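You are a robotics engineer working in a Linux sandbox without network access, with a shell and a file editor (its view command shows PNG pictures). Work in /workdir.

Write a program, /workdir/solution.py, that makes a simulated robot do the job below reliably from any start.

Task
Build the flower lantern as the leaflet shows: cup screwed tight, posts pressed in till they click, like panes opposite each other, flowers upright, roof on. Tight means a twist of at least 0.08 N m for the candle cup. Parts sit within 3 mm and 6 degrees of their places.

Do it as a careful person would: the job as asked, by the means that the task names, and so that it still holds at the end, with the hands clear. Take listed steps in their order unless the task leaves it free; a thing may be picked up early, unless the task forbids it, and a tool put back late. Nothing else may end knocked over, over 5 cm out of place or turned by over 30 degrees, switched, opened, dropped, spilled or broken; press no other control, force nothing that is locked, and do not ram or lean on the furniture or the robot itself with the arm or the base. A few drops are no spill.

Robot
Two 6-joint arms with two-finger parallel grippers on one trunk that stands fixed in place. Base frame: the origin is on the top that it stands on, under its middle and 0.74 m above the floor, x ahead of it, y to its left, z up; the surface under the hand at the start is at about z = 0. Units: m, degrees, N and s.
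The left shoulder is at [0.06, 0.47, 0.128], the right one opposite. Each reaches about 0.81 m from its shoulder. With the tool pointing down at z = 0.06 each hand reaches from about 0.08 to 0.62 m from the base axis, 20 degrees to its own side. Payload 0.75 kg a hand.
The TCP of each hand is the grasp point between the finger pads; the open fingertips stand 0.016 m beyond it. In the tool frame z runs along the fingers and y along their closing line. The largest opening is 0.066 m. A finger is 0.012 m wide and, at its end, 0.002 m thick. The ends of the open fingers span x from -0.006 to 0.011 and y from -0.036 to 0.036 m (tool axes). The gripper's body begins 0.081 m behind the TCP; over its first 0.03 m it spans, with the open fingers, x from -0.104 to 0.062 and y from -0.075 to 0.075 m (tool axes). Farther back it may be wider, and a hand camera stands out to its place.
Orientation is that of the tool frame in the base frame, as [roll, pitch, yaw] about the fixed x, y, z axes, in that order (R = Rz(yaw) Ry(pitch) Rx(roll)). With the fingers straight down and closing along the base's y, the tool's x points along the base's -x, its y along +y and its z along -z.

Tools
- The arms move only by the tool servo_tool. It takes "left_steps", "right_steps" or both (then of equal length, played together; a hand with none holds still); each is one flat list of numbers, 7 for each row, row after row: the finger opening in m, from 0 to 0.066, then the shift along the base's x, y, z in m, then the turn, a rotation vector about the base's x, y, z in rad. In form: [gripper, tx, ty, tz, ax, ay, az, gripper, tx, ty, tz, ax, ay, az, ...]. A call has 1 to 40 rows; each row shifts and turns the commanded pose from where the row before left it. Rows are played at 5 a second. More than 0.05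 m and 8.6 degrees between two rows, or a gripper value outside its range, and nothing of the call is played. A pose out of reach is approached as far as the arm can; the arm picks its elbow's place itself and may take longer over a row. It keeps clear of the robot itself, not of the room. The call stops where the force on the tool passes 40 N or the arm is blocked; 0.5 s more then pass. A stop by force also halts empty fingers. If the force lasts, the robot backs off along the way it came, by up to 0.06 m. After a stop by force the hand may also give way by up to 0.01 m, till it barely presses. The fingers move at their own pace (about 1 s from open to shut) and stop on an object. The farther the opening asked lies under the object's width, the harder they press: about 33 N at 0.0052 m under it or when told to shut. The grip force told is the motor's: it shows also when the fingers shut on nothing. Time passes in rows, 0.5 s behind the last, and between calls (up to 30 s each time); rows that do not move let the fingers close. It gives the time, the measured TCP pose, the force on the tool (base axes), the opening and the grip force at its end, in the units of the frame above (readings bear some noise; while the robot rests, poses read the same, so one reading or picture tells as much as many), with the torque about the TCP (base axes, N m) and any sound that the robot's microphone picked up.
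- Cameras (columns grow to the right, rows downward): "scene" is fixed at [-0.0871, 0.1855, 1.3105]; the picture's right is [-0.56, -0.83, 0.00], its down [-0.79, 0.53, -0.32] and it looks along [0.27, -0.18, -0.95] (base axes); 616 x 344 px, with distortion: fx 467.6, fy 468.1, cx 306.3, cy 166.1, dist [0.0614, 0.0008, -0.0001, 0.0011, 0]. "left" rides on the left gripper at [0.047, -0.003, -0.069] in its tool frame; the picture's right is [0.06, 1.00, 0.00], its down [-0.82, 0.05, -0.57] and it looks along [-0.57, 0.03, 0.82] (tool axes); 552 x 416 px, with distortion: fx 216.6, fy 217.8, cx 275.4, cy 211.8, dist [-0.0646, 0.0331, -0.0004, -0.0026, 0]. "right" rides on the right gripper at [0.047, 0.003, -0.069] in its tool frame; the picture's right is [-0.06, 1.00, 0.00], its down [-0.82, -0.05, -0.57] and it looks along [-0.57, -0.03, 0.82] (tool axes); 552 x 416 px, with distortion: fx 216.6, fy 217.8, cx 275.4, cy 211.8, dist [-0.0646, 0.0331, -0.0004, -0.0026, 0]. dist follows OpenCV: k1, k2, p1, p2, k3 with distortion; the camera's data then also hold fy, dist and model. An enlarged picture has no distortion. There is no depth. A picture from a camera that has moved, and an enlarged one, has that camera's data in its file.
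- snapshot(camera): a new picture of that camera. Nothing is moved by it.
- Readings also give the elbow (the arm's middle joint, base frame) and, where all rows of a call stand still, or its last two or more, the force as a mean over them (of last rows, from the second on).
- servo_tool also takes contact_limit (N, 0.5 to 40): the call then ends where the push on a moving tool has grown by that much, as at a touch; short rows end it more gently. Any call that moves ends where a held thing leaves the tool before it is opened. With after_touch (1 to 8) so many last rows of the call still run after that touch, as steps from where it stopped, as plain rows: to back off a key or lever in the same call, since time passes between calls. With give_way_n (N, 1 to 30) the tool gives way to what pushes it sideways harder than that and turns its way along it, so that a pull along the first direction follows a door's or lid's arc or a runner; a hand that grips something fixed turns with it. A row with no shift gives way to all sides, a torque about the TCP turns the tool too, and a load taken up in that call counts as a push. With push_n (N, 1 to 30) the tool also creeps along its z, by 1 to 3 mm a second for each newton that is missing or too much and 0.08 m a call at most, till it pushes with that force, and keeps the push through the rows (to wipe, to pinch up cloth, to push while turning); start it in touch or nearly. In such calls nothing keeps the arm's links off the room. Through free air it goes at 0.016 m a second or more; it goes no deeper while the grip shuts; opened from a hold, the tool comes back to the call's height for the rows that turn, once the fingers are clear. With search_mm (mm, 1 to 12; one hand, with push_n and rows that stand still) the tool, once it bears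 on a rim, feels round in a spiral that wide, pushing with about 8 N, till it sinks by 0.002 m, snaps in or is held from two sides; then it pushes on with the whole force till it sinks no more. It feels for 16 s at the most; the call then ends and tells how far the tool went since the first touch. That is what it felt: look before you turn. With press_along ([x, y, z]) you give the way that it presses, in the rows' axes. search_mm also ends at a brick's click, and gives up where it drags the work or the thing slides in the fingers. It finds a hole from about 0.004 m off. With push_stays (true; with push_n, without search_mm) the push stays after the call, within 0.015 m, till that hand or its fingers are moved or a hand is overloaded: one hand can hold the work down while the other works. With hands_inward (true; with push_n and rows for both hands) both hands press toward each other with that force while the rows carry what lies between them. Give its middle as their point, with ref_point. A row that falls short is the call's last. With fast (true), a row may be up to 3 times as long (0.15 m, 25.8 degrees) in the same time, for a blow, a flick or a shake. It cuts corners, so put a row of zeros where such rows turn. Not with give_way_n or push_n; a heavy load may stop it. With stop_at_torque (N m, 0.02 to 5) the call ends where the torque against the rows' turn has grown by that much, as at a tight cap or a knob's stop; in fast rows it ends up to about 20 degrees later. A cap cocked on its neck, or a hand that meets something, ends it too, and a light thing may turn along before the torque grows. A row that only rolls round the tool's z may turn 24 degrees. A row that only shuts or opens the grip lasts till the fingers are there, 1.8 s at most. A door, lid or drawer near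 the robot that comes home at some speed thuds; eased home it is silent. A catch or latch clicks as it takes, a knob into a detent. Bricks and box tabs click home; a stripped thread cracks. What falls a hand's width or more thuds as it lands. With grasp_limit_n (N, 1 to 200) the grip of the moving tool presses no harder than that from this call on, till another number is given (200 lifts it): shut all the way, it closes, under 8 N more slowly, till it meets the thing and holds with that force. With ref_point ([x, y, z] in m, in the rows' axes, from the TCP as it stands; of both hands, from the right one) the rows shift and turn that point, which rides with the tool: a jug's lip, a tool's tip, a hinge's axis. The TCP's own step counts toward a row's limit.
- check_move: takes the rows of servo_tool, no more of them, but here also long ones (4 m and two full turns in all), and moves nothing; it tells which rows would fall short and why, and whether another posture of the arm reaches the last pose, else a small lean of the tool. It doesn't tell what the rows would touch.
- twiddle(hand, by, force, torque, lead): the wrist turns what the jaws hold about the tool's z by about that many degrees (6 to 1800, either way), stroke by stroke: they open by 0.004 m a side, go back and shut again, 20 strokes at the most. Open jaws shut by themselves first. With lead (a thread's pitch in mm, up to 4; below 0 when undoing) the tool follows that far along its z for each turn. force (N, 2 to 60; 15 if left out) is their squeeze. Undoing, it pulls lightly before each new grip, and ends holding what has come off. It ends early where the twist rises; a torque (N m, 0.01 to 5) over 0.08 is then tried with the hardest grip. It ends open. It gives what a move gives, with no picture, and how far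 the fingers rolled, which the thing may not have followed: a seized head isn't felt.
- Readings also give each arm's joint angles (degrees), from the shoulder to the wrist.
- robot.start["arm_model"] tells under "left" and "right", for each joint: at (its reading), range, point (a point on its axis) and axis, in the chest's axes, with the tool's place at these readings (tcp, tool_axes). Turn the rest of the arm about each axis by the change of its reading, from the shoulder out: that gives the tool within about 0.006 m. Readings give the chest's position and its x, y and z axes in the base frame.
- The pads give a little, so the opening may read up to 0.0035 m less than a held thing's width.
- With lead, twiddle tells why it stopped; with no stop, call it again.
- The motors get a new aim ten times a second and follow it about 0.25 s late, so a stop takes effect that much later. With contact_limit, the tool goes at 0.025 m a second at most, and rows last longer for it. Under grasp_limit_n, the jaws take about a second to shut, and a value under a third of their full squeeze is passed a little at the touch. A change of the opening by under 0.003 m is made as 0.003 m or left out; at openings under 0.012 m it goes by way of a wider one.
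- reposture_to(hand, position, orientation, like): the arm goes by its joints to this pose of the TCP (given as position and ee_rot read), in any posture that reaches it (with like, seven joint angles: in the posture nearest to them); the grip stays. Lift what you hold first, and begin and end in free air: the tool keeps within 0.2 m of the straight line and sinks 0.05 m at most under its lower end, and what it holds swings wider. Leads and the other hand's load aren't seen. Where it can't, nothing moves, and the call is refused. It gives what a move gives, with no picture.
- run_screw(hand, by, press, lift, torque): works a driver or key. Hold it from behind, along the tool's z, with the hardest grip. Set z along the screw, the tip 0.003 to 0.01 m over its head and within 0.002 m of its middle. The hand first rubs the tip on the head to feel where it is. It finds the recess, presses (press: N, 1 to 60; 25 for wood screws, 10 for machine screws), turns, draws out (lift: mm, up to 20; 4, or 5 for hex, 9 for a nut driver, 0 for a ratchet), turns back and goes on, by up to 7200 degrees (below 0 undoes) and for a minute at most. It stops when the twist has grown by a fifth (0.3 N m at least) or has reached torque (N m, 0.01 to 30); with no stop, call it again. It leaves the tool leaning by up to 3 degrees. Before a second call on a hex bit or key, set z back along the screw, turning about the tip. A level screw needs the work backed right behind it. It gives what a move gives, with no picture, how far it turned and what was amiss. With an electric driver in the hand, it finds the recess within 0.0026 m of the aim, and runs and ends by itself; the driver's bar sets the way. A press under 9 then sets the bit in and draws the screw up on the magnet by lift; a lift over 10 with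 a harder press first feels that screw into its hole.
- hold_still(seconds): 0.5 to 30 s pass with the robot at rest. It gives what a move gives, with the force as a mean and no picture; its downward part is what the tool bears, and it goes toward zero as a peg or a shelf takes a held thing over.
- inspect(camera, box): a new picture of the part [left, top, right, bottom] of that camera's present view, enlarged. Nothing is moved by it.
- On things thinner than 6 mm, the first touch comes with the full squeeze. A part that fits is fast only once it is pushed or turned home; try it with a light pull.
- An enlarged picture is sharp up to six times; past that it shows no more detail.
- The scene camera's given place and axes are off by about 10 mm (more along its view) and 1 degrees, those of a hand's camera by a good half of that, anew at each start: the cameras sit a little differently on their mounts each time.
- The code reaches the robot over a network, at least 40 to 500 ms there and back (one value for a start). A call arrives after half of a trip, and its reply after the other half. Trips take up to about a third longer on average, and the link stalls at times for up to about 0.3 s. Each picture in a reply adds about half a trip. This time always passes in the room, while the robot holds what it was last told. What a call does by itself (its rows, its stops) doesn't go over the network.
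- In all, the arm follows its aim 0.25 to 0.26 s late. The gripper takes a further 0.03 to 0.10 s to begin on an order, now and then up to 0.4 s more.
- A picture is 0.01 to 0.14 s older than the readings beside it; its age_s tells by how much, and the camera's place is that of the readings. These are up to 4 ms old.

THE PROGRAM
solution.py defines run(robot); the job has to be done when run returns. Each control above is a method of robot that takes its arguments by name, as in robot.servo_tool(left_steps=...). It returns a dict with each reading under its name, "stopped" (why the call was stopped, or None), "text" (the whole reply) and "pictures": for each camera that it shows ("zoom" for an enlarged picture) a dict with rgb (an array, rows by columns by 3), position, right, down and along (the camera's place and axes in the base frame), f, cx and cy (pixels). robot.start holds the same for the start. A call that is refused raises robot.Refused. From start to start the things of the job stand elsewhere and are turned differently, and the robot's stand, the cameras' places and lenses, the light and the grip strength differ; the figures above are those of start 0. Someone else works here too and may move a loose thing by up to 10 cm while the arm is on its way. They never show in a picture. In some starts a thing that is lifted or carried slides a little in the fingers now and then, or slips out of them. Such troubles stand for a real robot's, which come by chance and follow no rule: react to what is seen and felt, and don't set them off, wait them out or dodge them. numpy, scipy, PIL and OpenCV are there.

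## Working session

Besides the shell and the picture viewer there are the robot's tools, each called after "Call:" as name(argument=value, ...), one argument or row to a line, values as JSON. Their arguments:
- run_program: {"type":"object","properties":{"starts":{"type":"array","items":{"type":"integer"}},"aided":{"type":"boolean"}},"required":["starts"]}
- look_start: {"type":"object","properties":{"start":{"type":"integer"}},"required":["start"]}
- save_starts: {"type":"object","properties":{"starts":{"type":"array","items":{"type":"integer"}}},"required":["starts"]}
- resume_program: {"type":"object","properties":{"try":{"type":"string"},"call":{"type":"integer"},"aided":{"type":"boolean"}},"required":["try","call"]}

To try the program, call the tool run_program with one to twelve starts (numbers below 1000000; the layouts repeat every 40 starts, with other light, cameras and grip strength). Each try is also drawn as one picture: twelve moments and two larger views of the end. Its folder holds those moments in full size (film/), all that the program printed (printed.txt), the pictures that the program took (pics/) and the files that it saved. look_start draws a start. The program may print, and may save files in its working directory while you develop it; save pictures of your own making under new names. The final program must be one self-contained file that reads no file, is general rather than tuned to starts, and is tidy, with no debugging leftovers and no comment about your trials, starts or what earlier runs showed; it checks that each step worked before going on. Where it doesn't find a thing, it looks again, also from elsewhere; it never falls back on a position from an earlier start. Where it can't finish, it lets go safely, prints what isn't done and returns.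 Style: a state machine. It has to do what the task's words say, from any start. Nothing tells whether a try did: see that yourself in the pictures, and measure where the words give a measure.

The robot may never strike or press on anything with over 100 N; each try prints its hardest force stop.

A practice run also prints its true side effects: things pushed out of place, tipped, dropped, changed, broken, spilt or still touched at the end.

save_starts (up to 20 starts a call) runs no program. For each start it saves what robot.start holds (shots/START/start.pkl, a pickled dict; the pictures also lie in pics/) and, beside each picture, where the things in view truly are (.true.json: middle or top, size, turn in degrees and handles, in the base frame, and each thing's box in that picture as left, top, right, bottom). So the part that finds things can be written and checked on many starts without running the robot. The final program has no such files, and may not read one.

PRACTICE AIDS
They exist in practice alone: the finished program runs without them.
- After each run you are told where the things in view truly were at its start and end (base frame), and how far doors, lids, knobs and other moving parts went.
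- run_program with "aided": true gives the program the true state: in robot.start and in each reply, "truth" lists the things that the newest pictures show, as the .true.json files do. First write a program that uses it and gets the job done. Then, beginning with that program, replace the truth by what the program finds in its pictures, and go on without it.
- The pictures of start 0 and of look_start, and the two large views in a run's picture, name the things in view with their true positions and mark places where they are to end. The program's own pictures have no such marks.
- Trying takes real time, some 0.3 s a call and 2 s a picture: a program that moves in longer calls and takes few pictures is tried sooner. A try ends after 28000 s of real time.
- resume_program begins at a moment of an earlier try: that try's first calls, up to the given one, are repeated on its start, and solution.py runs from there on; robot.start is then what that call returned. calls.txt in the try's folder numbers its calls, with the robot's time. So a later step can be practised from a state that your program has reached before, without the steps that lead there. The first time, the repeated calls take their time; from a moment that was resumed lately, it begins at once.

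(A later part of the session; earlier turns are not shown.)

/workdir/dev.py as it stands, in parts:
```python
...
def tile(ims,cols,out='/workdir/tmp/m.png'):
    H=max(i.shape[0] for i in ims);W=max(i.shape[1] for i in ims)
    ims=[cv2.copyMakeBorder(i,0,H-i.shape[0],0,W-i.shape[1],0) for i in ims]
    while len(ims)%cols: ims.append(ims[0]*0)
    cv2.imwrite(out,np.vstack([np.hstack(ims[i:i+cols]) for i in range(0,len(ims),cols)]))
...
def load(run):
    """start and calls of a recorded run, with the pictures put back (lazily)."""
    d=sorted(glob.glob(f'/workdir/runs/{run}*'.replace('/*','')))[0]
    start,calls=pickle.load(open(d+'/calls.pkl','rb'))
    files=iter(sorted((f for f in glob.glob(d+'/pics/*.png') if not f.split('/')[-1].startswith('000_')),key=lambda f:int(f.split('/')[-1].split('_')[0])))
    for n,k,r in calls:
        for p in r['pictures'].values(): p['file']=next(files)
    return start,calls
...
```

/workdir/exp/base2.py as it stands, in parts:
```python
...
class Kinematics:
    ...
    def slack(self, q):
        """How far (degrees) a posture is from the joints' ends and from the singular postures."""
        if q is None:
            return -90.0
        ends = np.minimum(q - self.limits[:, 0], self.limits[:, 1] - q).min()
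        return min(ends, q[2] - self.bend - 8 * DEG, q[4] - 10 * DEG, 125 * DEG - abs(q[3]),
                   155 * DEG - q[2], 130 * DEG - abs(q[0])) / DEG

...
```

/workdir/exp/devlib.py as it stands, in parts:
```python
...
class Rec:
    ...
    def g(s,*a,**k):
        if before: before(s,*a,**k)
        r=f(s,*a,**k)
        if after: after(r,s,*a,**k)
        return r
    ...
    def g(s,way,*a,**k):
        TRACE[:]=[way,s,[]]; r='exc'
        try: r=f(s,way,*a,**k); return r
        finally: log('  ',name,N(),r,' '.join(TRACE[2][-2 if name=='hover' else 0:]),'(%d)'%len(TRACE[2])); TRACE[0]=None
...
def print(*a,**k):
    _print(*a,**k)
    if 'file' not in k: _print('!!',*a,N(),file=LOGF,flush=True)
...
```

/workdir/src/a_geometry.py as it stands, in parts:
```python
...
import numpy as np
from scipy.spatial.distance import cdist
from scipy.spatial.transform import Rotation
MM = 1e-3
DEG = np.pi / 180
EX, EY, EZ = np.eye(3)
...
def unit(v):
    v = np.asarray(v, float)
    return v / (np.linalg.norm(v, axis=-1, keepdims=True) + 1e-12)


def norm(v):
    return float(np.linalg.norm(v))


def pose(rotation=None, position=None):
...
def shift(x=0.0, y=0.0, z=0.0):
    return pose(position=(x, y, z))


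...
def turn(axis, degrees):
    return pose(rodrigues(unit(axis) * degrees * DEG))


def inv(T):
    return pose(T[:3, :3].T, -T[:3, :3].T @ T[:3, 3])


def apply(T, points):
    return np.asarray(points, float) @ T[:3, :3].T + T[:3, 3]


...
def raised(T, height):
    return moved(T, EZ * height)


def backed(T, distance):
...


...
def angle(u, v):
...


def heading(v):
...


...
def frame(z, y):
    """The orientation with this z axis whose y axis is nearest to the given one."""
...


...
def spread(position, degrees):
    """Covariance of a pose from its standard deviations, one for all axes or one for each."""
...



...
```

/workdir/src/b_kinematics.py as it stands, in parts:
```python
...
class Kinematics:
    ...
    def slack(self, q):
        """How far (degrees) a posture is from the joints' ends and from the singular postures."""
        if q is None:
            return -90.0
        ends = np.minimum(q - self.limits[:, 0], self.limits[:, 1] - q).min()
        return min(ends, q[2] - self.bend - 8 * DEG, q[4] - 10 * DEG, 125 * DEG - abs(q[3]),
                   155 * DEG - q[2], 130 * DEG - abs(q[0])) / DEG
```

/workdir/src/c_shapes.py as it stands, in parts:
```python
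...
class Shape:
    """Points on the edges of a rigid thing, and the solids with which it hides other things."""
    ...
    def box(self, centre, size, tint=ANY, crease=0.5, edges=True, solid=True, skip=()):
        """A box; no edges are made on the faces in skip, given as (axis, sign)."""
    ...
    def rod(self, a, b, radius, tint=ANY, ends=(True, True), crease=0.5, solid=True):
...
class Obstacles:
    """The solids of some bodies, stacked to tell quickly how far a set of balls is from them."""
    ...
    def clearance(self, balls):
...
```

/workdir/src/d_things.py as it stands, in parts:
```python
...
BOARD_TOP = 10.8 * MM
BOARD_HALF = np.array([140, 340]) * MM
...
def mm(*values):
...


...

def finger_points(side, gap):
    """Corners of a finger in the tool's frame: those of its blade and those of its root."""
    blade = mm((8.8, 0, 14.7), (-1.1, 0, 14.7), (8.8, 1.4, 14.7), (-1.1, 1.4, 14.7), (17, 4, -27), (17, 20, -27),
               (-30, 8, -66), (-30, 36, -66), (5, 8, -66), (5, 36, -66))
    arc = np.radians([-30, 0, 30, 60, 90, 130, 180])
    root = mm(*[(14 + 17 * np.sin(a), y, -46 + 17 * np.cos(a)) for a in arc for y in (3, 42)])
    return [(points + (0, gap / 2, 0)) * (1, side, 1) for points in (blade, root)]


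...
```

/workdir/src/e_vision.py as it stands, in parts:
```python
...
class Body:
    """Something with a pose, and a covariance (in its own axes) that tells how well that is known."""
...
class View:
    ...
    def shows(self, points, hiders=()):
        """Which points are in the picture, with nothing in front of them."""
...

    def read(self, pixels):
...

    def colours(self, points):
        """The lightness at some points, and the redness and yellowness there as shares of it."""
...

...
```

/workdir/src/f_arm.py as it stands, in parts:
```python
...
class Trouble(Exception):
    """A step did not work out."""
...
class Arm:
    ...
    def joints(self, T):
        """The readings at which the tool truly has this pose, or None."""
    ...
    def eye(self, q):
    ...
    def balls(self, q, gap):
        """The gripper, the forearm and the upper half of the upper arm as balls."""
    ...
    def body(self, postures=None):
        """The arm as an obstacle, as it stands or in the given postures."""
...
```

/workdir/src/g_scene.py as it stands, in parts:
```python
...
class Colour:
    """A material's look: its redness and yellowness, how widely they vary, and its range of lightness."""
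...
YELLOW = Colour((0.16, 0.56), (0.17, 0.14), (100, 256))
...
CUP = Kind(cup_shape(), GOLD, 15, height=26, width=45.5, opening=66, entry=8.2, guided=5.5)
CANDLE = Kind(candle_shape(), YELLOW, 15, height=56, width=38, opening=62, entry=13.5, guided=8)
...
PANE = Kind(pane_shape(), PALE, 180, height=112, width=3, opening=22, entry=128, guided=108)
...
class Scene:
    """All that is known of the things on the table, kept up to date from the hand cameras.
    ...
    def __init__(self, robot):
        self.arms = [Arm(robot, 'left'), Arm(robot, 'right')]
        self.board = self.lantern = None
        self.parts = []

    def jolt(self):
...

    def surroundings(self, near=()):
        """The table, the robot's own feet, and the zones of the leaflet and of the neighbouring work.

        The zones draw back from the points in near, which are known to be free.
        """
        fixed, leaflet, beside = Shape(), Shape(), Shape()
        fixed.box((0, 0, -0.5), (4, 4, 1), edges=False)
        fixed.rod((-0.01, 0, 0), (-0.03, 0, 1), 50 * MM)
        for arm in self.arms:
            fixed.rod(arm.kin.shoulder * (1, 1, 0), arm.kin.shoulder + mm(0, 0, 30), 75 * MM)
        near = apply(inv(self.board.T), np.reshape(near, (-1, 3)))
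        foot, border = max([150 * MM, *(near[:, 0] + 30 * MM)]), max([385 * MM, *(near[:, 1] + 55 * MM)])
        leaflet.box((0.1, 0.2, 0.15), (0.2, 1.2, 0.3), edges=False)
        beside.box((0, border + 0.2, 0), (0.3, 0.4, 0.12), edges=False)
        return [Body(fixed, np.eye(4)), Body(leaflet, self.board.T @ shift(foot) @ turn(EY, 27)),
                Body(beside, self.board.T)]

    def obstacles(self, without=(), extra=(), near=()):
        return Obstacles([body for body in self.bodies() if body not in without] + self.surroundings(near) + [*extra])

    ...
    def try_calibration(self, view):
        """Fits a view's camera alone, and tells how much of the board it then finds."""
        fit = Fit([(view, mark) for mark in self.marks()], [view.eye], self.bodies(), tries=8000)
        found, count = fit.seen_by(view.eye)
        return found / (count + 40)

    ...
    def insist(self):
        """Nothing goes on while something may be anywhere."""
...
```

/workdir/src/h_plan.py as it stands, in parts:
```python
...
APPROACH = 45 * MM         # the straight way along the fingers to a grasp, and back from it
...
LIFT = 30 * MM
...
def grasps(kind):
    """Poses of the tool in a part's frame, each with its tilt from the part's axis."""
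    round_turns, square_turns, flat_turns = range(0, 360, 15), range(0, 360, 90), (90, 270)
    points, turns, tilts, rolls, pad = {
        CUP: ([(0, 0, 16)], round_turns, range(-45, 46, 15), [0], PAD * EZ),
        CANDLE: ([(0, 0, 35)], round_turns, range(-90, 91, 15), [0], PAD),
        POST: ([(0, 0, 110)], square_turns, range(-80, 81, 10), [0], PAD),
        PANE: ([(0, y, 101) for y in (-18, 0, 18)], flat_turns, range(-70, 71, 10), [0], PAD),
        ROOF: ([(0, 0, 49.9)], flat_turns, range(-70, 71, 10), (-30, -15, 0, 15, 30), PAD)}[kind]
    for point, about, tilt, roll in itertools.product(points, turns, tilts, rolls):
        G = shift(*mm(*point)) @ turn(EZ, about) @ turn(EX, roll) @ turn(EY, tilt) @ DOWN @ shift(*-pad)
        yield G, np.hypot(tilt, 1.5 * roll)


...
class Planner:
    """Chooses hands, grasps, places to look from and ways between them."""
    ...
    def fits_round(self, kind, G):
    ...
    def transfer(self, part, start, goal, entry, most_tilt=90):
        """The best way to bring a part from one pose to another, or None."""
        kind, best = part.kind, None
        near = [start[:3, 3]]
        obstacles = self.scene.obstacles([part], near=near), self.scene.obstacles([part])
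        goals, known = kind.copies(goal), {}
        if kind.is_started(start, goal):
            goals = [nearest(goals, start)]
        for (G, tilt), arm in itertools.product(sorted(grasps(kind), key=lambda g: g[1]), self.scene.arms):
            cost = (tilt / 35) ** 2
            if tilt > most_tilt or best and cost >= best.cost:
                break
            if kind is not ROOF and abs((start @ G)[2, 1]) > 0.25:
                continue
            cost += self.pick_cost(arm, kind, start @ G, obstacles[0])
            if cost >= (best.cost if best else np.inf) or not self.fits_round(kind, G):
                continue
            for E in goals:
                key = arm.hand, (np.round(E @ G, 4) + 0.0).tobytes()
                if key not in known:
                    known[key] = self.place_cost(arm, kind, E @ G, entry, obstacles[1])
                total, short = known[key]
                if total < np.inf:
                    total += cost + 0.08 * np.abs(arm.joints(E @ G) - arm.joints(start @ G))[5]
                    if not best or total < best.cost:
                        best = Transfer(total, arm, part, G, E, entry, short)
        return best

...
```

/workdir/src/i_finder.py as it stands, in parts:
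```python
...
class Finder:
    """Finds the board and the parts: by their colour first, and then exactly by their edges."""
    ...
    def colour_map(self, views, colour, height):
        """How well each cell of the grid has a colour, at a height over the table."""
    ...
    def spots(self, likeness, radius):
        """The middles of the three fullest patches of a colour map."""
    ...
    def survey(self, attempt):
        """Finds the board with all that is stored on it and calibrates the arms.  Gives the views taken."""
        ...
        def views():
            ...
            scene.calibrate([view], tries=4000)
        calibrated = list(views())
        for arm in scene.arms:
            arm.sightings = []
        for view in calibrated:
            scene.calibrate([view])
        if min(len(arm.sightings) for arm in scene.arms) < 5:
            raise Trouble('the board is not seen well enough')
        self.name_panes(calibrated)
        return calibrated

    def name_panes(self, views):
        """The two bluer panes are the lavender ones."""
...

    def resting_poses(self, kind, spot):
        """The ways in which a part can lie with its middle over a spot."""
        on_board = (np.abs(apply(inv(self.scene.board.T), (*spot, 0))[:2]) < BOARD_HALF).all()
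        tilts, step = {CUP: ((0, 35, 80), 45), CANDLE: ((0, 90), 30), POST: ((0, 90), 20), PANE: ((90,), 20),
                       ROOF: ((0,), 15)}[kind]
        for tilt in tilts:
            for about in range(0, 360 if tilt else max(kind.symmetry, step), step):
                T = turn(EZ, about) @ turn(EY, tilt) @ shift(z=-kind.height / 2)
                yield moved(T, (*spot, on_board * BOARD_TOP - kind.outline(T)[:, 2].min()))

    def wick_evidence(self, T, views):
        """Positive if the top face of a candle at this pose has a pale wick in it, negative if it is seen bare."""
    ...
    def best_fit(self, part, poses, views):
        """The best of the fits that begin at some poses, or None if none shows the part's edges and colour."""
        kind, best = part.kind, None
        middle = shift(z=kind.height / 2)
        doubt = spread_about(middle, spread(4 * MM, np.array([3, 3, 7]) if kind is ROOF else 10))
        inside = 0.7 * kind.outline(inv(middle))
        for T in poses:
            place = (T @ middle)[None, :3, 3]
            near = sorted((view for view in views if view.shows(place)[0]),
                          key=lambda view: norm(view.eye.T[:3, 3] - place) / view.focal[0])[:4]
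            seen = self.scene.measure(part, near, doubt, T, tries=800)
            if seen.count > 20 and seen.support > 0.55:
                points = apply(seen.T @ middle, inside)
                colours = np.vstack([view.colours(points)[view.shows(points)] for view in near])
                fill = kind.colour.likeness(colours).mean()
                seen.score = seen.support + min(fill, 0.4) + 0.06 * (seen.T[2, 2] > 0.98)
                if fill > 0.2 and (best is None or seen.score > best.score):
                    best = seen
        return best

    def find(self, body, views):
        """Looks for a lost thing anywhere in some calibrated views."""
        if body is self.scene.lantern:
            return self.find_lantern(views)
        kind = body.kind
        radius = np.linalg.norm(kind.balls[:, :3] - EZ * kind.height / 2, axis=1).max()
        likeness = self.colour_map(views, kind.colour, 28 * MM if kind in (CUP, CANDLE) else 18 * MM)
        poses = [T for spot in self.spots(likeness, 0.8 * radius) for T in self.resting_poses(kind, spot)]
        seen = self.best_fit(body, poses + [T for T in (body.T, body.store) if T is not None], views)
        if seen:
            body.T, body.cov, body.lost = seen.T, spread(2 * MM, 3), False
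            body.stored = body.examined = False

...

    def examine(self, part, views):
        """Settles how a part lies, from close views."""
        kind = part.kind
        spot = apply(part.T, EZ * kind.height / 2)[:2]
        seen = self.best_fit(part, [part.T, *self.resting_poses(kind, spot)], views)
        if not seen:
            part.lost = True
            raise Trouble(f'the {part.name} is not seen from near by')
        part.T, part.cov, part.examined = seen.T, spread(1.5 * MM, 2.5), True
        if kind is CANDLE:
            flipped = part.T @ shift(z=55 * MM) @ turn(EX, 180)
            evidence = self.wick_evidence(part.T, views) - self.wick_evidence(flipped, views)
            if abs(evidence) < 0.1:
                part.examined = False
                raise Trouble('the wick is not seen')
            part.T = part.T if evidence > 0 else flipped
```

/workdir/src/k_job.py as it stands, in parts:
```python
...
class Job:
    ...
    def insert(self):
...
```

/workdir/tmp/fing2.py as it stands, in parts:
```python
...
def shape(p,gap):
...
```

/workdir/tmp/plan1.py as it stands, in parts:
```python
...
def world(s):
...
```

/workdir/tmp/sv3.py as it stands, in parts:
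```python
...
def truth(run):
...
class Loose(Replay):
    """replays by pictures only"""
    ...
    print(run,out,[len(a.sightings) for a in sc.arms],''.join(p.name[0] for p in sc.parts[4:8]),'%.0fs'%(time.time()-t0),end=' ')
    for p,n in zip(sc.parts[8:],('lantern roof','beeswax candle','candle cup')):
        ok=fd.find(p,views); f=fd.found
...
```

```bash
wrap(Finder,'best_fit',lambda b,s,p,*a:log('   found',p.name,N(),b and '%s tilt %.0f sup %.2f/%d score %.2f'%(b.T[:3,3]*1e3,angle(b.T[:3,2],EZ),b.support,b.count,b.score)))
wrap(Finder,'survey',lambda v,s,*a:log('survey',six(s.scene.board.T),[len(a.sightings) for a in s.scene.arms],''.join(p.name[0] for p in s.scene.parts[4:8])))
wrap(Finder,'wick_evidence',lambda r,*a:log('   wick %.2f'%r))
wrap(Handler,'tighten',lambda r,*a:log('   twist',r))
wrap(Handler,'screw_stroke',lambda r,s,w:log('   stroke',N(),r,'z %.1f'%(w.part.T[2,3]*1e3-30.4),'push',w.arm.push,'twist',w.arm.twist,'gap %.1f'%(w.arm.gap*1e3)))
wrap(Handler,'pick',lambda r,s,w:log('   picked',N(),'gap %.1f'%(w.arm.gap*1e3),'grip',R[0].last[w.arm.hand+'_grasp_force']))
wrap(Scene,'set_seat',before=lambda s,p,seat:log('RESULT',p.name,N(),six(inv(s.lantern.T@seat)@p.T)))
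for n in('survey','search','carry','set_down','insert','screw','press','lower','check','finish','recover','give_up'): wrap(Job,n,before=lambda s,n=n:log('>',n,N(),'t',R[0].last['time']))
wrap(Job,'fetch',before=lambda s:log('== fetch',N(),s.way.part.name,s.way.arm.hand,'direct' if s.way.seat is not None else 'rest','cost %.1f tilt %.0f short %.0f'%(s.way.cost,angle(s.way.grasp[:3,2],-EZ),s.way.short*1e3)))
_print=print
def print(*a,**k):
    _print(*a,**k)
    if 'file' not in k: _print('!!',*a,N(),file=LOGF,flush=True)
STATES={}
def _state(s,arms,focus=None):
    STATES[len(R[0].calls)]=copy.deepcopy(dict(board=s.board.T,lantern=(s.lantern.T,s.lantern.cov),parts=[([CUP,CANDLE,POST,PANE,ROOF].index(p.kind),{k:v for k,v in p.__dict__.items() if k not in('kind','shape')}) for p in s.parts],
          arms=[dict({k:v for k,v in a.__dict__.items() if k not in('robot','kin','held','sightings')},held=None if a.held is None else s.parts.index(a.held)) for a in s.arms],args=([s.arms.index(a) for a in arms],focus)))
    for v,a in zip(STATES[len(R[0].calls)]['arms'],s.arms): v['sightings']=list(a.sightings)
wrap(Scene,'shoot',before=_state)
def run(robot):
    R[0]=robot=Rec(robot)
    try: Job(robot).run()
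    except Exception: log(traceback.format_exc()); raise
    finally: robot.save()
E
python - <<'E'
import os; os.chdir('/workdir')
s=open('dev.py').read()
a=s.index("    sc.board=Body(board_shape(),S['board'])"); b=s.index("    for a,v in zip(sc.arms,S['arms'])")
s=s[:a]+'''    sc.board=Body(board_shape(),S['board']); sc.lantern=Body(plinth_shape(),*S['lantern'])
    for k,d in S['parts']:
        p=Part([CUP,CANDLE,POST,PANE,ROOF][k],''); p.__dict__.update(d); sc.parts.append(p)
    for p in sc.parts:
        if p.seat is not None: sc.set_seat(p,p.seat)
'''+s[b:]
s=s.replace("            r=dict(r); r['pictures']","            if 'refused' in r: raise Replay.Refused(r['refused'])\n            r=dict(r); r['pictures']")
open('dev.py','w').write(s)
s=open('tmp/plan1.py').read()
a=s.index('class R:'); b=s.index('FLIP=0')
s=s[:a]+'''class R: pass
Arm.take_command=lambda s:None
def world(s):
    r=R(); r.start=pickle.load(open(f'/workdir/shots/{s}/start.pkl','rb')); T={}
    for f in glob.glob(f'/workdir/shots/{s}/pics/*.true.json'):
        for t in json.load(open(f))['things']: T[t['name']]=t
    sc=Scene(r); b=T.get('lantern plinth') or T['flower lantern work board']
    W=shift(*b['centre'][:2])@turn(EZ,b['yaw']+90)
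    sc.board=Body(board_shape(),W); sc.lantern=Body(plinth_shape(),W,spread(MM,1))
    sc.parts=[Part(POST,'post',W@shift(*p,BOARD_TOP)) for p in RACK_PLACES]+[Part(PANE,n+' pane',W@shift(*p,BOARD_TOP)) for p,n in zip(STAND_PLACES,('lavender','heather','heather','lavender'))]
    for n,k,name in(('candle cup',CUP,'cup'),('beeswax candle',CANDLE,'candle'),('lantern roof',ROOF,'roof')):
        if n not in T: continue
        t=T[n]; c=t['centre']
        if k is CANDLE and t['tilt']>45: P=shift(*c)@turn(EZ,b['yaw']+90+(180 if FLIP else 0))@turn(EY,90)@shift(z=-0.032)
        elif k is CUP and t['tilt']>15:
            rel=apply(inv(W),c); out=180 if abs(rel[0])-.14>abs(rel[1])-.34 else 90
            P=shift(*c)@turn(EZ,b['yaw']+90+out)@turn(EY,t['tilt'])@shift(z=-0.013)
        else: P=shift(c[0],c[1],t['foot_top_z'][0])@turn(EZ,t['yaw']+90)
        sc.parts.append(Part(k,name,P)); sc.parts[-1].store=None
    return sc,W
'''+'''FLIP=0
if __name__=='__main__':
  for s in map(int,sys.argv[2:]):
    FLIP=s%2
    sc,W=world(s); pl=Planner(sc); out=[]; t0=time.time()
    for name,seat in STEPS[:int(sys.argv[1])]:
        ps=[p for p in sc.parts if p.name==name and p.seat is None]
        if not ps: out.append('?'); continue
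        txt=''
        for leg in range(4):
            way,direct=pl.plan(ps,W@seat)
            if way is None: txt+='NONE'+str((apply(inv(W),ps[0].T[:3,3])*1e3).round()); sc.set_seat(ps[0],seat); break
            txt+=f"{way.arm.hand[0]}{angle(way.grasp[:3,2],-EZ):.0f}"+(f"^{way.short/MM:.0f}" if way.short else '')+(f"({way.cost:.0f})" if way.cost>4 else '')
            way.part.T=way.goal
            if direct: sc.set_seat(way.part,seat); break
            txt+='>'
        out.append(txt)
    print(s,W[:2,3].round(2),round(heading(W[:3,0])),' '.join(out),round(time.time()-t0),flush=True)
'''
open('tmp/plan1.py','w').write(s)
E
./mk.sh exp/devlib.py; (OMP_NUM_THREADS=1 python tmp/plan1.py 11 $(seq 0 19) > tmp/p1.txt 2>&1 &  OMP_NUM_THREADS=1 python tmp/plan1.py 11 $(seq 20 39) > tmp/p2.txt 2>&1; wait); cat tmp/p1.txt tmp/p2.txt
```

```text
0 [ 0.3  -0.03] -11 l15>r0 l45 l30 l10 l10 l0 r20 r10 l30^8 r10 l20 4
1 [0.29 0.02] -5 l0 l0 l20 l0 l0 l0 r20^16 r20 l30 r20 l10 1
2 [ 0.34 -0.04] 8 l0>r0 NONE[173. 302.  19.] l30 l20 l10 l0 r30 r10 r30 r10 l20 8
3 [0.31 0.  ] 0 l0 l0 l20 l10 l0 l0 r30 r10 l30^8 r10 l10 1
4 [0.35 0.04] -2 l0 NONE[-38. 405.  19.] l20 l10 l0 l0 r40^8 r30 l30 r30 l10 6
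5 [0.31 0.  ] 0 l0 l0 l20 l10 l0 l0 r30 r10 l30^8 r10 l10 1
6 [ 0.36 -0.1 ] -4 l15>r0 l45 r50 l40 l30 l20 r10 r10 r20 r10 r25 4
7 [ 0.36 -0.05] 0 r0 l15 l40 l30 l20 l10 r30 r10 r40 r10 l25 1
8 [0.32 0.05] 9 l0 l15 l10 l0 l0 l10 l30^16 r30 l30 r30 l10 1
9 [ 0.32 -0.12] 0 l0>r0 r90(7)>r30 r40 l40 l30 l20 r10 r0 r10 r0 r20 11
10 [ 0.29 -0.06] 3 NONE[-75. 363.   0.] r0 l30 l20 l10 l0 r10 r0 r20 r0 l20 3
11 [ 0.37 -0.08] 0 l0>r0 r15 l50 l30 l30 l10 r20 r10 r30 r10 l33 4
12 [0.36 0.05] 0 l15>l0 NONE[175. 275.  19.] l20 l10 l0 l0 r40^24 r30 l30 r40 l10 8
13 [0.32 0.02] -2 l0 l15 l20 l10 l0 l0 r30 r20 l30 r20 l10 1
14 [0.37 0.07] 1 NONE[-126.  363.    0.] l15 l20 l0 l0 l0 l30^16 r40 l20 r50^8 l10 3
15 [0.32 0.01] 1 l0 l0 l20 l10 l0 l0 r30 r20 l30^8 r20 l10 1
16 [ 0.31 -0.06] -4 NONE[160. 324.  -1.] l75(5)>l45 l40 l20 l20 l0 r10 r10 r30 r10 l25 7
17 [0.36 0.05] 0 l0 l15 l20 l10 l0 l0 r40^24 r30 l30 r40 l10 1
18 [ 0.37 -0.03] -1 l0>r0 l15 l40 l20 l20 l0 r30 r10^8 r50^8 r10 l25 3
19 [ 0.32 -0.06] 0 l0>r0 r15 l40 l20 l10 l0 r10^8 r10 r30 r10 l25 4
20 [0.31 0.  ] 0 l15>l0 l0 l20 l10 l0 l0 r30 r10 l30^8 r10 l10 4
21 [0.36 0.11] 2 NONE[-144.  348.    6.] l0 l10 l0 l0 l10 l30 r40^8 l10 r60^16(5) l0 2
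22 [ 0.32 -0.05] 0 r0 l75(7)>l30 l30 l20 l10 l0 r20 r10 r30 r10 l25 7
23 [ 0.31 -0.05] 2 l0>r0 l15 l30 l20 l10 l0 r20 r10 r30 r10 l20 4
24 [ 0.33 -0.01] 1 l0 l0 l20 l10 l0 l0 r30 r10 l40^8 r10 l20 1
25 [ 0.31 -0.1 ] 0 r0 r0 r40 l30 l20 l10 r10 r0 r10 r0 r25 1
26 [ 0.3  -0.07] 2 l15>r0 r0 l30 l30 l10 l0 r10 r10 r20 r0 l25 2
27 [0.31 0.  ] 1 l0 l0 l20 l10 l0 l0 r30 r10 l30^8 r10 l10 1
28 [ 0.35 -0.14] 2 l0>r0 l45 r40 r40 l40 l20 r10 r0 r10 r0 r20 5
29 [0.3  0.06] 4 l0 l15 l10 l0 l0 l10 l30 r30 l20 r30 l0 1
30 [ 0.36 -0.05] 0 r0 l15 l40 l30 l20 l10 r30 r10 r40 r10 l25 1
31 [ 0.27 -0.04] 2 l15>r0 l15 l20 l20 l0 l0 r10 r10 r30 r10 l20 5
32 [0.36 0.1 ] 0 l30>l0 l0 l10 l0 l0 l0 l30 r40^8 l20 r60^16(5) l10 4
33 [ 0.36 -0.12] 0 l0>r0 l30 r50 l40 l30 l20 r10 r0 r10 r0 r25 4
34 [0.26 0.04] -1 l0 l0 l10 l0 l0 l10 r30^8 r20 l20 r20 l0 1
35 [0.36 0.  ] 0 l0 l15 l30 l20 l10 l0 r30^16 r20 l40^8 r20 l20 1
36 [ 0.29 -0.04] 1 l0 l15 l30 l20 l10 l0 r20 r10 r30 r10 l20 1
37 [ 0.33 -0.01] 1 l0 l0 l30 l20 l10 l0 r30 r10 r50^8 r10 l20 1
38 [0.31 0.05] 0 l0 l0 l10 l0 l0 l10 l30^16 r30 l20 r30 l10 1
39 [ 0.34 -0.08] -3 r0 l45 l50 l30 l20 l10 r10^8 r10 r30 r10 l30 1
```

```bash
cd /workdir && cat > tmp/plan2.py <<'E'
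import sys; sys.path.insert(0,'/workdir'); sys.path.insert(0,'/workdir/tmp')
import plan1; from plan1 import *
for s,name in [(10,'cup'),(14,'cup'),(16,'cup'),(21,'cup'),(2,'candle'),(4,'candle'),(12,'candle')]:
    plan1.FLIP=s%2; sc,W=world(s); pl=Planner(sc); part=[p for p in sc.parts if p.name==name][0]; kind=part.kind; arm=sc.arms[0]
    bodies=[b for b in sc.bodies() if b is not part]+sc.surroundings([part.T[:3,3]]); names=[getattr(b,'name','board') for b in bodies[:-3]]+['fixed','leaflet','beside']
    obs=[Obstacles([b]) for b in bodies]; res=[]
    for G,tilt in grasps(kind):
        T=part.T@G
        if T[2,2]>0.2 or abs(T[2,1])>0.25: continue
        qs=[arm.joints(X) for X in(backed(T,APPROACH),backed(T,APPROACH/2),T,raised(T,LIFT))]; slack=min(arm.kin.slack(q) for q in qs)
        if slack<0: continue
        c=[min(o.clearance(arm.balls(q,kind.opening)) for q in qs) for o in obs]
        res.append((round(min(c)*1e3,1),names[np.argmin(c)],round(slack),round(tilt),round(heading(T[:3,1])),pl.fits_round(kind,G),(qs[2]/DEG).round().astype(int).tolist()))
    print(s,name,len(res))
    for r in sorted(res,key=lambda r:-min(r[0],r[2]))[:4]: print('   ',*r)
E
OMP_NUM_THREADS=1 python tmp/plan2.py; python -c "
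import pickle;s=pickle.load(open('/workdir/shots/0/start.pkl','rb'));print(s['arm_model']['left']['range'])"
```

```text
10 cup 135
    3.6 board 5 15 166 True [39, -13, 150, 22, 39, 98]
    8.7 fixed 3 15 -179 True [41, -16, 152, 20, 35, 117]
    5.3 fixed 1 15 -164 True [45, -17, 154, 14, 31, 139]
    -0.8 board 3 0 -149 True [51, -9, 144, 0, 45, 172]
14 cup 109
    5.4 board 5 15 168 True [-5, -14, 150, 19, 50, 60]
    6.7 fixed 5 15 -12 True [-5, -14, 150, 19, 50, -120]
    4.6 post 4 0 3 True [11, -17, 151, 0, 46, -76]
    5.9 board 4 0 168 True [11, -17, 151, 0, 46, 89]
16 cup 140
    2.3 post 4 0 -108 True [27, 33, 81, 0, 66, -171]
    2.1 post 37 0 -48 True [27, 33, 81, 0, 66, -111]
    1.5 board 1 0 -123 True [27, 33, 81, 0, 66, 174]
    0.2 leaflet 37 0 132 True [27, 33, 81, 0, 66, 69]
21 cup 28
    5.5 fixed 1 30 -165 True [6, -21, 154, -1, 55, 112]
    1.0 post 1 30 15 True [6, -21, 154, -1, 55, -68]
    -6.0 post 5 45 -165 True [21, -14, 150, -13, 60, 133]
    -8.4 beside 1 15 -151 True [-14, -19, 154, 14, 56, 97]
2 candle 6
    -18.7 post 26 90 -82 True [23, 30, 86, 0, 64, -149]
    -39.2 leaflet 21 75 -82 True [20, 40, 70, 7, 84, -154]
    -54.8 leaflet 39 90 98 True [22, 31, 84, 0, 65, 30]
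    -65.2 leaflet 9 60 -82 True [17, 52, 51, 13, 104, -155]
4 candle 5
    0.2 beside 28 90 88 True [5, 4, 127, 0, 49, 3]
    -0.5 beside 39 75 88 True [4, 13, 116, 1, 66, 2]
    -3.0 beside 35 60 88 True [4, 23, 105, 1, 82, 2]
    -27.0 leaflet 20 45 88 True [4, 33, 95, 1, 97, 1]
12 candle 2
    -13.7 leaflet 11 90 -90 True [16, 42, 65, 0, 73, -164]
    -54.8 leaflet 27 90 90 True [16, 43, 63, 0, 74, 16]
[[-175.0, 175.0], [-104.0, 70.0], [0.0, 0.0], [2.0, 178.0], [-175.0, 175.0], [-105.0, 126.0], [-175.0, 175.0]]
```

```bash
cd /workdir && cat > tmp/leaf.py <<'E'
import sys,time; sys.path.insert(0,'/workdir'); sys.path.insert(0,'/workdir/tmp')
from sv3 import *
ims=[]
for run in sys.argv[1:]:
    run+='/'; T=truth(run); sc=Scene(Loose(run)); fd=Finder(sc,Planner(sc)); views=fd.survey(0)
    print(run,[(n,t['centre'],t['size'],t['yaw']) for n,t in T.items() if 'leaflet' in n or 'board' in n and 'lantern' not in n])
    P=np.column_stack([fd.GRID.reshape(-1,2),np.zeros(fd.GRID[...,0].size)]); A=[]
    for v in views:
        sh=v.shows(P,sc.bodies()[1:])&(unit(P-v.eye.T[:3,3])[:,2]<-0.5); A.append(np.where(sh,v.colours(P)[:,2],np.nan))
    m=np.nan_to_num(np.nanmedian(A,0),nan=-1).reshape(fd.GRID.shape[:2])
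    im=cv2.applyColorMap(np.clip(m/0.3*255,0,255).astype(np.uint8),cv2.COLORMAP_JET); im[m==-1]=0
    ims.append(cv2.resize(im[::-1,::-1],None,fx=1.7,fy=1.7,interpolation=cv2.INTER_NEAREST))
tile(ims,3)
E
OMP_NUM_THREADS=1 python tmp/leaf.py 017_start{0,2,3,4,8,10} 2>&1 | grep -v Warn
```

```text
  m=np.nan_to_num(np.nanmedian(A,0),nan=-1).reshape(fd.GRID.shape[:2])
017_start0/ [('flower lantern leaflet', [0.622, 0.011, 0.133], [0.42, 0.193, 0.265], -90.0)]
017_start2/ [('flower lantern leaflet', [0.632, -0.05, 0.133], [0.42, 0.193, 0.265], -90.0)]
017_start3/ [('flower lantern leaflet', [0.566, 0.017, 0.133], [0.42, 0.193, 0.265], -90.0)]
017_start4/ [('flower lantern leaflet', [0.626, 0.086, 0.133], [0.42, 0.193, 0.265], -92.0)]
017_start8/ [('flower lantern leaflet', [0.632, 0.05, 0.133], [0.42, 0.193, 0.265], -90.0)]
017_start10/ [('flower lantern leaflet', [0.615, -0.026, 0.133], [0.42, 0.193, 0.265], -87.0)]
```

View /workdir/tmp/m.png

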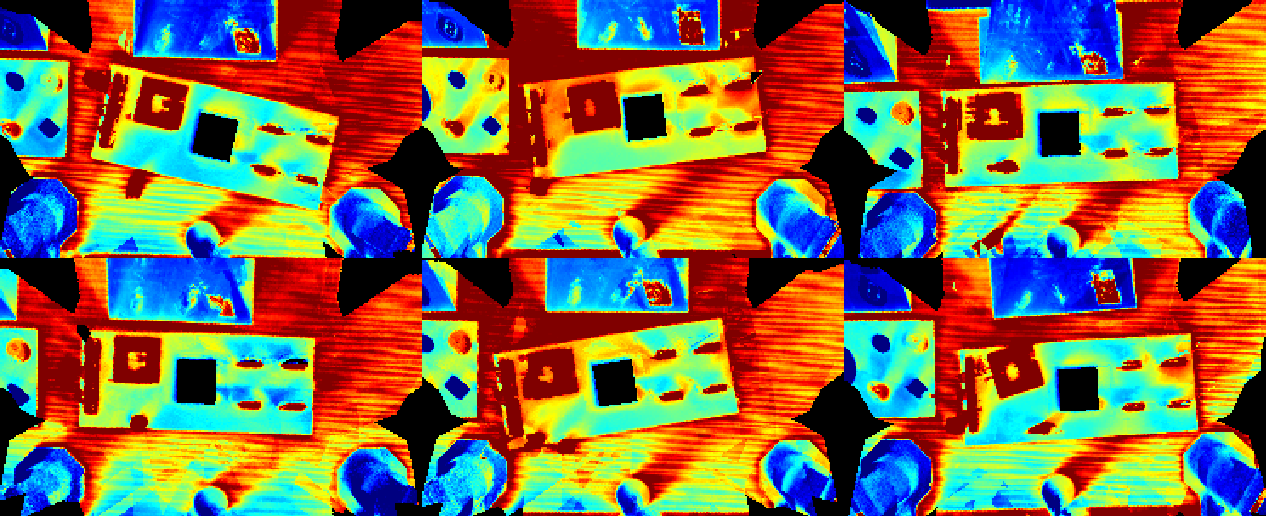

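```bash
cd /workdir && python - <<'E'
import os; os.chdir('/workdir')
def sub(f,a,b,n=1):
    s=open(f).read(); assert a in s,(f,a); open(f,'w').write(s.replace(a,b,n))
s=open('src/g_scene.py').read()
a=s.index('    def surroundings('); b=s.index('    def obstacles(')
s=s[:a]+'''    def surroundings(self, near=()):
        """The table, the robot's own feet, the leaflets, and the zone of the neighbouring work to the left.

        That zone draws back from the points in near, where the job's own things lie.
        """
        fixed = Shape()
        fixed.box((0, 0, -0.5), (4, 4, 1), edges=False)
        fixed.rod((-0.01, 0, 0), (-0.03, 0, 1), 50 * MM)
        for arm in self.arms:
            foot = arm.kin.shoulder * (1, 1, 0)
            fixed.rod(foot, arm.kin.shoulder + mm(0, 0, 30), 75 * MM)
            fixed.rod(foot, foot + mm(0, 0, 12), 105 * MM)
        corners = apply(self.board.T, [(x * BOARD_HALF[0], BOARD_HALF[1], 0) for x in (-1, 1)])
        border = max([corners[:, 1].max() + 45 * MM, *(point[1] + 62 * MM for point in near)])
        fixed.box((0.35, border + 0.2, 0), (0.3, 0.4, 0.096), edges=False)
        fixed.box((0.35, border + 0.17, 0), (0.3, 0.4, 2 * BOARD_TOP), edges=False)
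        return [Body(fixed, np.eye(4)), *self.leaflets]

'''+s[b:]
s=s.replace("        self.parts = []\n","        self.parts, self.leaflets = [], []\n",1).replace("PALE = ","WHITE = Colour((0.04, 0.04), (0.08, 0.06), (100, 256))\nPALE = ")
open('src/g_scene.py','w').write(s)
sub('src/d_things.py','def finger_points','''def leaflet_body(foot, right, left):
    """The room that a leaflet takes, from where its foot is.  It leans back."""
    shape = Shape()
    shape.box((0.1, 0, 0.15), (0.2, left - right, 0.3), edges=False)
    return Body(shape, shift(foot, (left + right) / 2) @ turn(EY, 27))


def finger_points''')
sub('src/i_finder.py','''        self.name_panes(calibrated)
''','''        self.name_panes(calibrated)
        scene.leaflets = self.find_leaflets(calibrated)
''')
sub('src/i_finder.py','''    def resting_poses(''','''    def find_leaflets(self, views):
        """The white patches behind the board, with the wall behind them."""
        board = self.scene.board.T
        behind = (self.GRID - board[:2, 3]) @ board[:2, 0] > BOARD_HALF[0] + 8 * MM
        white = ((self.colour_map(views, WHITE, 0) > 0.35) & behind).astype(np.uint8)
        white = cv2.morphologyEx(white, cv2.MORPH_OPEN, np.ones((3, 9), np.uint8)) > 0
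        if not white[:, np.abs(self.GRID[0, :, 1] - board[1, 3]) < 0.1].any():
            raise Trouble('the leaflet is not seen')
        foot = self.GRID[white][:, 0].min()
        columns = (white & (self.GRID[..., 0] < foot + 70 * MM)).any(0)
        labels, count = label(binary_closing(np.pad(columns, 12), np.ones(12))[12:-12])
        leaflets = [leaflet_body(foot + 0.12, -1, 1)]
        for k in range(1, count + 1):
            cells = self.GRID[white & (labels == k)]
            leaflets.append(leaflet_body(cells[:, 0].min() - 8 * MM, cells[:, 1].min() - 8 * MM, cells[:, 1].max() + 8 * MM))
        return leaflets

    def resting_poses(''')
sub('src/a_geometry.py','from scipy.spatial.distance','from scipy.ndimage import binary_closing, label\nfrom scipy.spatial.distance')
sub('src/b_kinematics.py','155 * DEG - q[2]','164 * DEG - q[2]')
sub('tmp/plan1.py',"    return sc,W\n","""    L=T.get('flower lantern leaflet',{'centre':[0.632,0.1,0]})['centre']
    sc.leaflets=[leaflet_body(L[0]+0.02,-1,1),leaflet_body(L[0]-0.105,L[1]-.235,L[1]+.235),leaflet_body(L[0]-0.105,max(L[1]+0.44,W[1,3]+.44),1)]
    return sc,W
""")
sub('tmp/plan2.py',"for b in bodies[:-3]]+['fixed','leaflet','beside']","for b in bodies[:-4]]+['fixed','wall','leaflet','leaflet2']")
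s=open('tmp/sv3.py').read()
a=s.index("    for p,n in zip(sc.parts[8:]")
s=s[:a]+'''    for L in sc.leaflets[1:]: h=L.shape.boxes[0][1][1]; print('[%.0f %.0f..%.0f]'%(L.T[0,3]*1e3,(L.T[1,3]-h)*1e3,(L.T[1,3]+h)*1e3),end='')
    if T: c=apply(sc.board.T@inv(W),T['flower lantern leaflet']['centre'])*1e3; print(' true [%.0f %.0f..%.0f]'%(c[0]-96,c[1]-210,c[1]+210),end='')
    for p,n in zip(sc.parts[8:],('lantern roof','beeswax candle','candle cup')):
        fd.find(p,views)
        if p.lost: print('|',p.name,'NONE',end=' '); continue
        c=apply(p.T,EZ*(0.032 if p.kind is CANDLE else p.kind.height/2))
        print(' |',p.name,'tilt %.0f'%angle(p.T[:3,2],EZ),end=' ')
        if T: print('(%d)'%T[n]['tilt'],'err %.0f'%(norm(apply(W@inv(sc.board.T),c)-T[n]['centre'])*1e3),end='')
    print(' %.0fs'%(time.time()-t0),flush=True)
'''
open('tmp/sv3.py','w').write(s)
E
(OMP_NUM_THREADS=1 python tmp/sv3.py 017_start{0,1,2,3,4,5} > tmp/p1.txt 2>&1 &  OMP_NUM_THREADS=1 python tmp/sv3.py 017_start{6,7,8,9,10,11} > tmp/p2.txt 2>&1; wait); cat tmp/p1.txt tmp/p2.txt;  (OMP_NUM_THREADS=1 python tmp/plan1.py 2 $(seq 0 19) > tmp/p1.txt 2>&1 &  OMP_NUM_THREADS=1 python tmp/plan1.py 2 $(seq 20 39) > tmp/p2.txt 2>&1; wait); cat tmp/p1.txt tmp/p2.txt | cut -d']' -f2- | awk '{$1="";printf "%d:%s; ", NR-1, $0}'
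```

```text
017_start0/ board -4 13 -2.0 [7, 7] lhhl 4s [517 -198..233][567 482..558] true [526 -197..223] | roof tilt 0 (0) err 2 | candle tilt 90 (90) err 3 | cup tilt 4 (3) err 4 9s
017_start1/ board 0 -6 3.0 [7, 7] lhhl 4s [477 -228..198][452 472..623] true [484 -219..201] | roof tilt 0 (0) err 0 | candle tilt 2 (0) err 1 | cup tilt 11 (0) err 5 9s
017_start2/ board 16 2 -1.0 [7, 7] lhhl 4s [547 -263..163][557 427..623] true [552 -261..159] | roof tilt 0 (0) err 2 | candle tilt 89 (90) err 4 | cup tilt 7 (4) err 7 9s
017_start3/ board -11 -16 2.0 [7, 7] lhhl 4s [457 -208..223][452 462..623] true [459 -201..219] | roof tilt 0 (0) err 0 | candle tilt 1 (0) err 1 | cup tilt 9 (0) err 3 9s
017_start4/ board -20 -3 0.0 [7, 7] lhhl 4s [502 -128..308][517 572..623] true [510 -126..294] | roof tilt 1 (0) err 1 | candle tilt 89 (90) err 1 | cup tilt 11 (0) err 1 9s
017_start5/ board -10 -2 1.0 [7, 7] lhhl 4s [467 -228..198][462 477..623] true [470 -224..196] | roof tilt 0 (0) err 0 | candle tilt 103 (0) err 27 | cup tilt 9 (0) err 4 9s
017_start6/ board -2 -13 1.0 [7, 7] lhhl 4s [527 -333..103][527 382..623] true [533 -318..102] | roof tilt 0 (0) err 1 | candle tilt 91 (90) err 1 | cup tilt 6 (4) err 5 9s
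017_start7/ board -2 6 -1.0 [7, 7] lhhl 4s [517 -248..98][542 422..623] true [524 -327..93] | roof tilt 0 (0) err 0 | candle tilt 1 (0) err 1 | cup tilt 7 (0) err 3 9s
017_start8/ board 3 -5 0.0 [7, 7] lhhl 4s [537 -168..273][542 522..623] true [539 -164..256] | roof tilt 0 (0) err 1 | candle tilt 0 (0) err 1 | cup tilt 51 (44) err 3 9s
017_start9/ board -6 4 -1.0 [7, 7] lhhl 4s [472 -338..113][487 367..623] true [480 -310..110] | roof tilt 0 (0) err 1 | candle tilt 89 (90) err 1 | cup tilt 13 (0) err 9 9s
017_start10/ board 17 -7 1.0 [7, 7] lhhl 4s [522 -248..188][537 417..623] true [536 -237..183] | roof tilt 0 (0) err 2 | candle tilt 1 (0) err 2 | cup tilt 25 (0) err 0 9s
017_start11/ board -4 20 -1.0 [7, 7] lhhl 4s [527 -303..128][537 382..623] true [532 -294..126] | roof tilt 0 (0) err 0 | candle tilt 1 (0) err 1 | cup tilt 14 (0) err 7 9s
0: l15>r0 l45 3; 1: l0 l0 0; 2: l0>r0 l75(5) 8; 3: l0 l0 0; 4: l0 NONE[-38. 405. 19.] 6; 5: l0 l15 0; 6: l15>r0 l45 3; 7: r0 l15 0; 8: l0 l0 0; 9: l0>r0 r90(7)>r30 11; 10: l15>r0 r0 2; 11: l0>r0 r15 3; 12: l0 NONE[175. 275. 19.] 6; 13: l0 l15 0; 14: l0 l0 0; 15: l0 l0 0; 16: l30>r0 l75(5)>l45 7; 17: l0 l15 0; 18: l0>r0 l15 2; 19: l0>r0 r15 3; 20: l0 l0 0; 21: l30(5)>l0 l0 2; 22: r0 l75(6)>l30 7; 23: l0>r0 l15 3; 24: l0 l0 0; 25: r0 r0 0; 26: l15>r0 r0 2; 27: l0 l0 0; 28: l0>r0 l45 4; 29: l0 l15 0; 30: r0 l15 0; 31: l0 l15 0; 32: l0 l0 0; 33: l0>r0 l30 3; 34: l0 l0 0; 35: l0 l15 0; 36: l0 l15 0; 37: l0 l0 0; 38: NONE[164. 260. 0.] l0 3; 39: r0 l45 0; 
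```

```bash
cd /workdir && sed -i "s/^for s,name in .*/for s,name in [(38,'cup'),(4,'candle'),(12,'candle')]:/" tmp/plan2.py && OMP_NUM_THREADS=1 python tmp/plan2.py; cat > tmp/sv4.py <<'E'
import sys,time; sys.path.insert(0,'/workdir'); sys.path.insert(0,'/workdir/tmp')
from sv3 import *
run=sys.argv[1]+'/'; T=truth(run); sc=Scene(Loose(run)); fd=Finder(sc,Planner(sc)); views=fd.survey(0)
b=T['lantern plinth']; W=shift(*b['centre'][:2])@turn(EZ,b['yaw']+90); c=apply(sc.board.T@inv(W),T['beeswax candle']['centre']); print(c)
fd.find(sc.parts[8],views); p=sc.parts[9]
for h in(28,40): print(fd.spots(fd.colour_map(views,YELLOW,h*MM),0.8*0.033))
for P in [shift(c[0],c[1],0)]+list(fd.resting_poses(CANDLE,fd.spots(fd.colour_map(views,YELLOW,28*MM),0.8*0.033)[0]))[:5]:
    s=fd.best_fit(p,[P],views); print(s and (s.T[:3,3],s.T[2,2],s.support,s.count,s.score))
E
OMP_NUM_THREADS=1 python tmp/sv4.py 017_start5
```

```text
38 cup 153
    -1.6 board 40 15 -167 True [15, 22, 101, 17, 50, 108]
    -1.6 board 36 15 -152 True [16, 21, 104, 15, 46, 124]
    -1.7 board 44 0 13 True [21, 26, 93, 0, 60, -56]
    -1.7 board 44 0 -167 True [21, 26, 93, 0, 60, 124]
4 candle 5
    1.1 fixed 37 90 88 True [5, 4, 127, 0, 49, 3]
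    0.9 fixed 20 45 88 True [4, 33, 95, 1, 97, 1]
    0.8 fixed 48 75 88 True [4, 13, 116, 1, 66, 2]
    0.7 fixed 35 60 88 True [4, 23, 105, 1, 82, 2]
12 candle 2
    -9.8 leaflet 11 90 -90 True [16, 42, 65, 0, 73, -164]
    -10.0 leaflet 27 90 90 True [16, 43, 63, 0, 74, 16]
[0.493 0.242 0.032]
[array([0.515, 0.247]), array([ 0.616, -0.258]), array([0.513, 0.252])]
[array([0.504, 0.247]), array([ 0.598, -0.259]), array([ 0.496, -0.29 ])]
(array([0.494, 0.241, 0.   ]), np.float64(0.9998371887771133), np.float64(0.9183673469387755), np.float64(122.5), np.float64(1.2612901172406716))
None
(array([0.48 , 0.242, 0.019]), np.float64(-0.210266931646515), np.float64(0.6825396825396826), np.float64(94.5), np.float64(0.9898924665086832))
None
None
None
```

```bash
cd /workdir && python - <<'E'
import os; os.chdir('/workdir')
def sub(f,a,b,n=1):
    s=open(f).read(); assert a in s,(f,a); open(f,'w').write(s.replace(a,b,n))
sub('src/g_scene.py','border + 0.17, 0)','border + 0.18, 0)')
sub('src/h_plan.py','abs((start @ G)[2, 1]) > 0.25','abs((start @ G)[2, 1]) > 0.3')
sub('src/h_plan.py','CUP: ([(0, 0, 16)]','CUP: ([(0, 0, 16), (0, 0, 21.5)]')
sub('src/h_plan.py','        yield G, np.hypot(tilt, 1.5 * roll)','        yield G, np.hypot(tilt, 1.5 * roll), 0.0 if point == points[0] or kind is PANE else 1.0')
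sub('src/h_plan.py','''        for (G, tilt), arm in itertools.product(sorted(grasps(kind), key=lambda g: g[1]), self.scene.arms):
            cost = (tilt / 35) ** 2
            if tilt > most_tilt or best and cost >= best.cost:
                break
''','''        for (G, tilt, cost), arm in itertools.product(sorted(grasps(kind), key=lambda g: g[1]), self.scene.arms):
            if tilt > most_tilt or best and (tilt / 35) ** 2 >= best.cost:
                break
            cost += (tilt / 35) ** 2
''')
sub('src/h_plan.py','''each with its tilt from the part's axis."""''','''each with its tilt from the part's axis and a cost for being off the best point."""''')
s=open('src/i_finder.py').read()
s=s.replace('''            leaflets.append(leaflet_body(cells[:, 0].min() - 8 * MM, cells[:, 1].min() - 8 * MM, cells[:, 1].max() + 8 * MM))
''','''            (front, right), left = cells.min(0) - 8 * MM, cells[:, 1].max() + 8 * MM
            leaflets.append(leaflet_body(front, min(right, left - 0.44) if right < board[1, 3] else right, left))
''')
s=s.replace("spread(4 * MM, np.array([3, 3, 7])","spread(5.5 * MM, np.array([3, 3, 7])").replace('tries=800','tries=1000')
s=s.replace('''        likeness = self.colour_map(views, kind.colour, 28 * MM if kind in (CUP, CANDLE) else 18 * MM)
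        poses = [T for spot in self.spots(likeness, 0.8 * radius) for T in self.resting_poses(kind, spot)]
        seen = self.best_fit(body, poses + [T for T in (body.T, body.store) if T is not None], views)
''','''        poses = [T for T in (body.T, body.store) if T is not None]
        for height in mm(25, 45) if kind is CANDLE else mm(22):
            for spot in self.spots(self.colour_map(views, kind.colour, height), 0.8 * radius):
                poses += self.resting_poses(kind, spot)
        seen = self.best_fit(body, poses, views)
''')
a=s.index('    def examine(')
s=s[:a]+'''    def examine(self, part, views):
        """Settles how a part lies, from close views."""
        part.lost = True
        self.find(part, views)
        self.scene.insist()
        if part.kind is CANDLE:
            flipped = part.T @ shift(z=55 * MM) @ turn(EX, 180)
            evidence = self.wick_evidence(part.T, views) - self.wick_evidence(flipped, views)
            if abs(evidence) < 0.1:
                raise Trouble('the wick is not seen')
            part.T = part.T if evidence > 0 else flipped
        if part.kind in (CUP, CANDLE) and part.T[2, 2] < 0.98:
            part.T = pose(frame(part.T[:3, 2], np.cross(EZ, part.T[:3, 2])), part.T[:3, 3])
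        part.examined = True
'''
open('src/i_finder.py','w').write(s)
E
sed -i 's/for G,tilt in grasps/for G,tilt,_ in grasps/; s/>0.25: continue/>0.3: continue/' tmp/plan2.py
sed -i 's/L\[1\]-.235,L\[1\]+.235/L[1]-.235,L[1]+.222/' tmp/plan1.py
OMP_NUM_THREADS=1 python tmp/sv3.py 017_start5 & OMP_NUM_THREADS=1 python tmp/plan1.py 2 4 12 38 2 16 21 22 9; wait; ./mk.sh exp/devlib.py
```

```text
4 [0.35 0.04] -2 l0 l45 0
12 [0.36 0.05] 0 l0 l90(9)>l30 7
38 [0.31 0.05] 0 l0 l0 0
017_start5/ board -10 -2 1.0 [7, 7] lhhl 4s [467 -242..198][462 477..623] true [470 -224..196] | roof tilt 0 (0) err 0 | candle tilt 1 (0) err 1 | cup tilt 11 (0) err 4 11s
2 [ 0.34 -0.04] 8 l0>r0 l75(5) 4
16 [ 0.31 -0.06] -4 l15>r0 l60(5)>r0 9
21 [0.36 0.11] 2 l30(5)>l0 l0 4
22 [ 0.32 -0.05] 0 r0 l75(6)>l30 8
9 [ 0.32 -0.12] 0 l0>r0 r90(7)>r30 17
```

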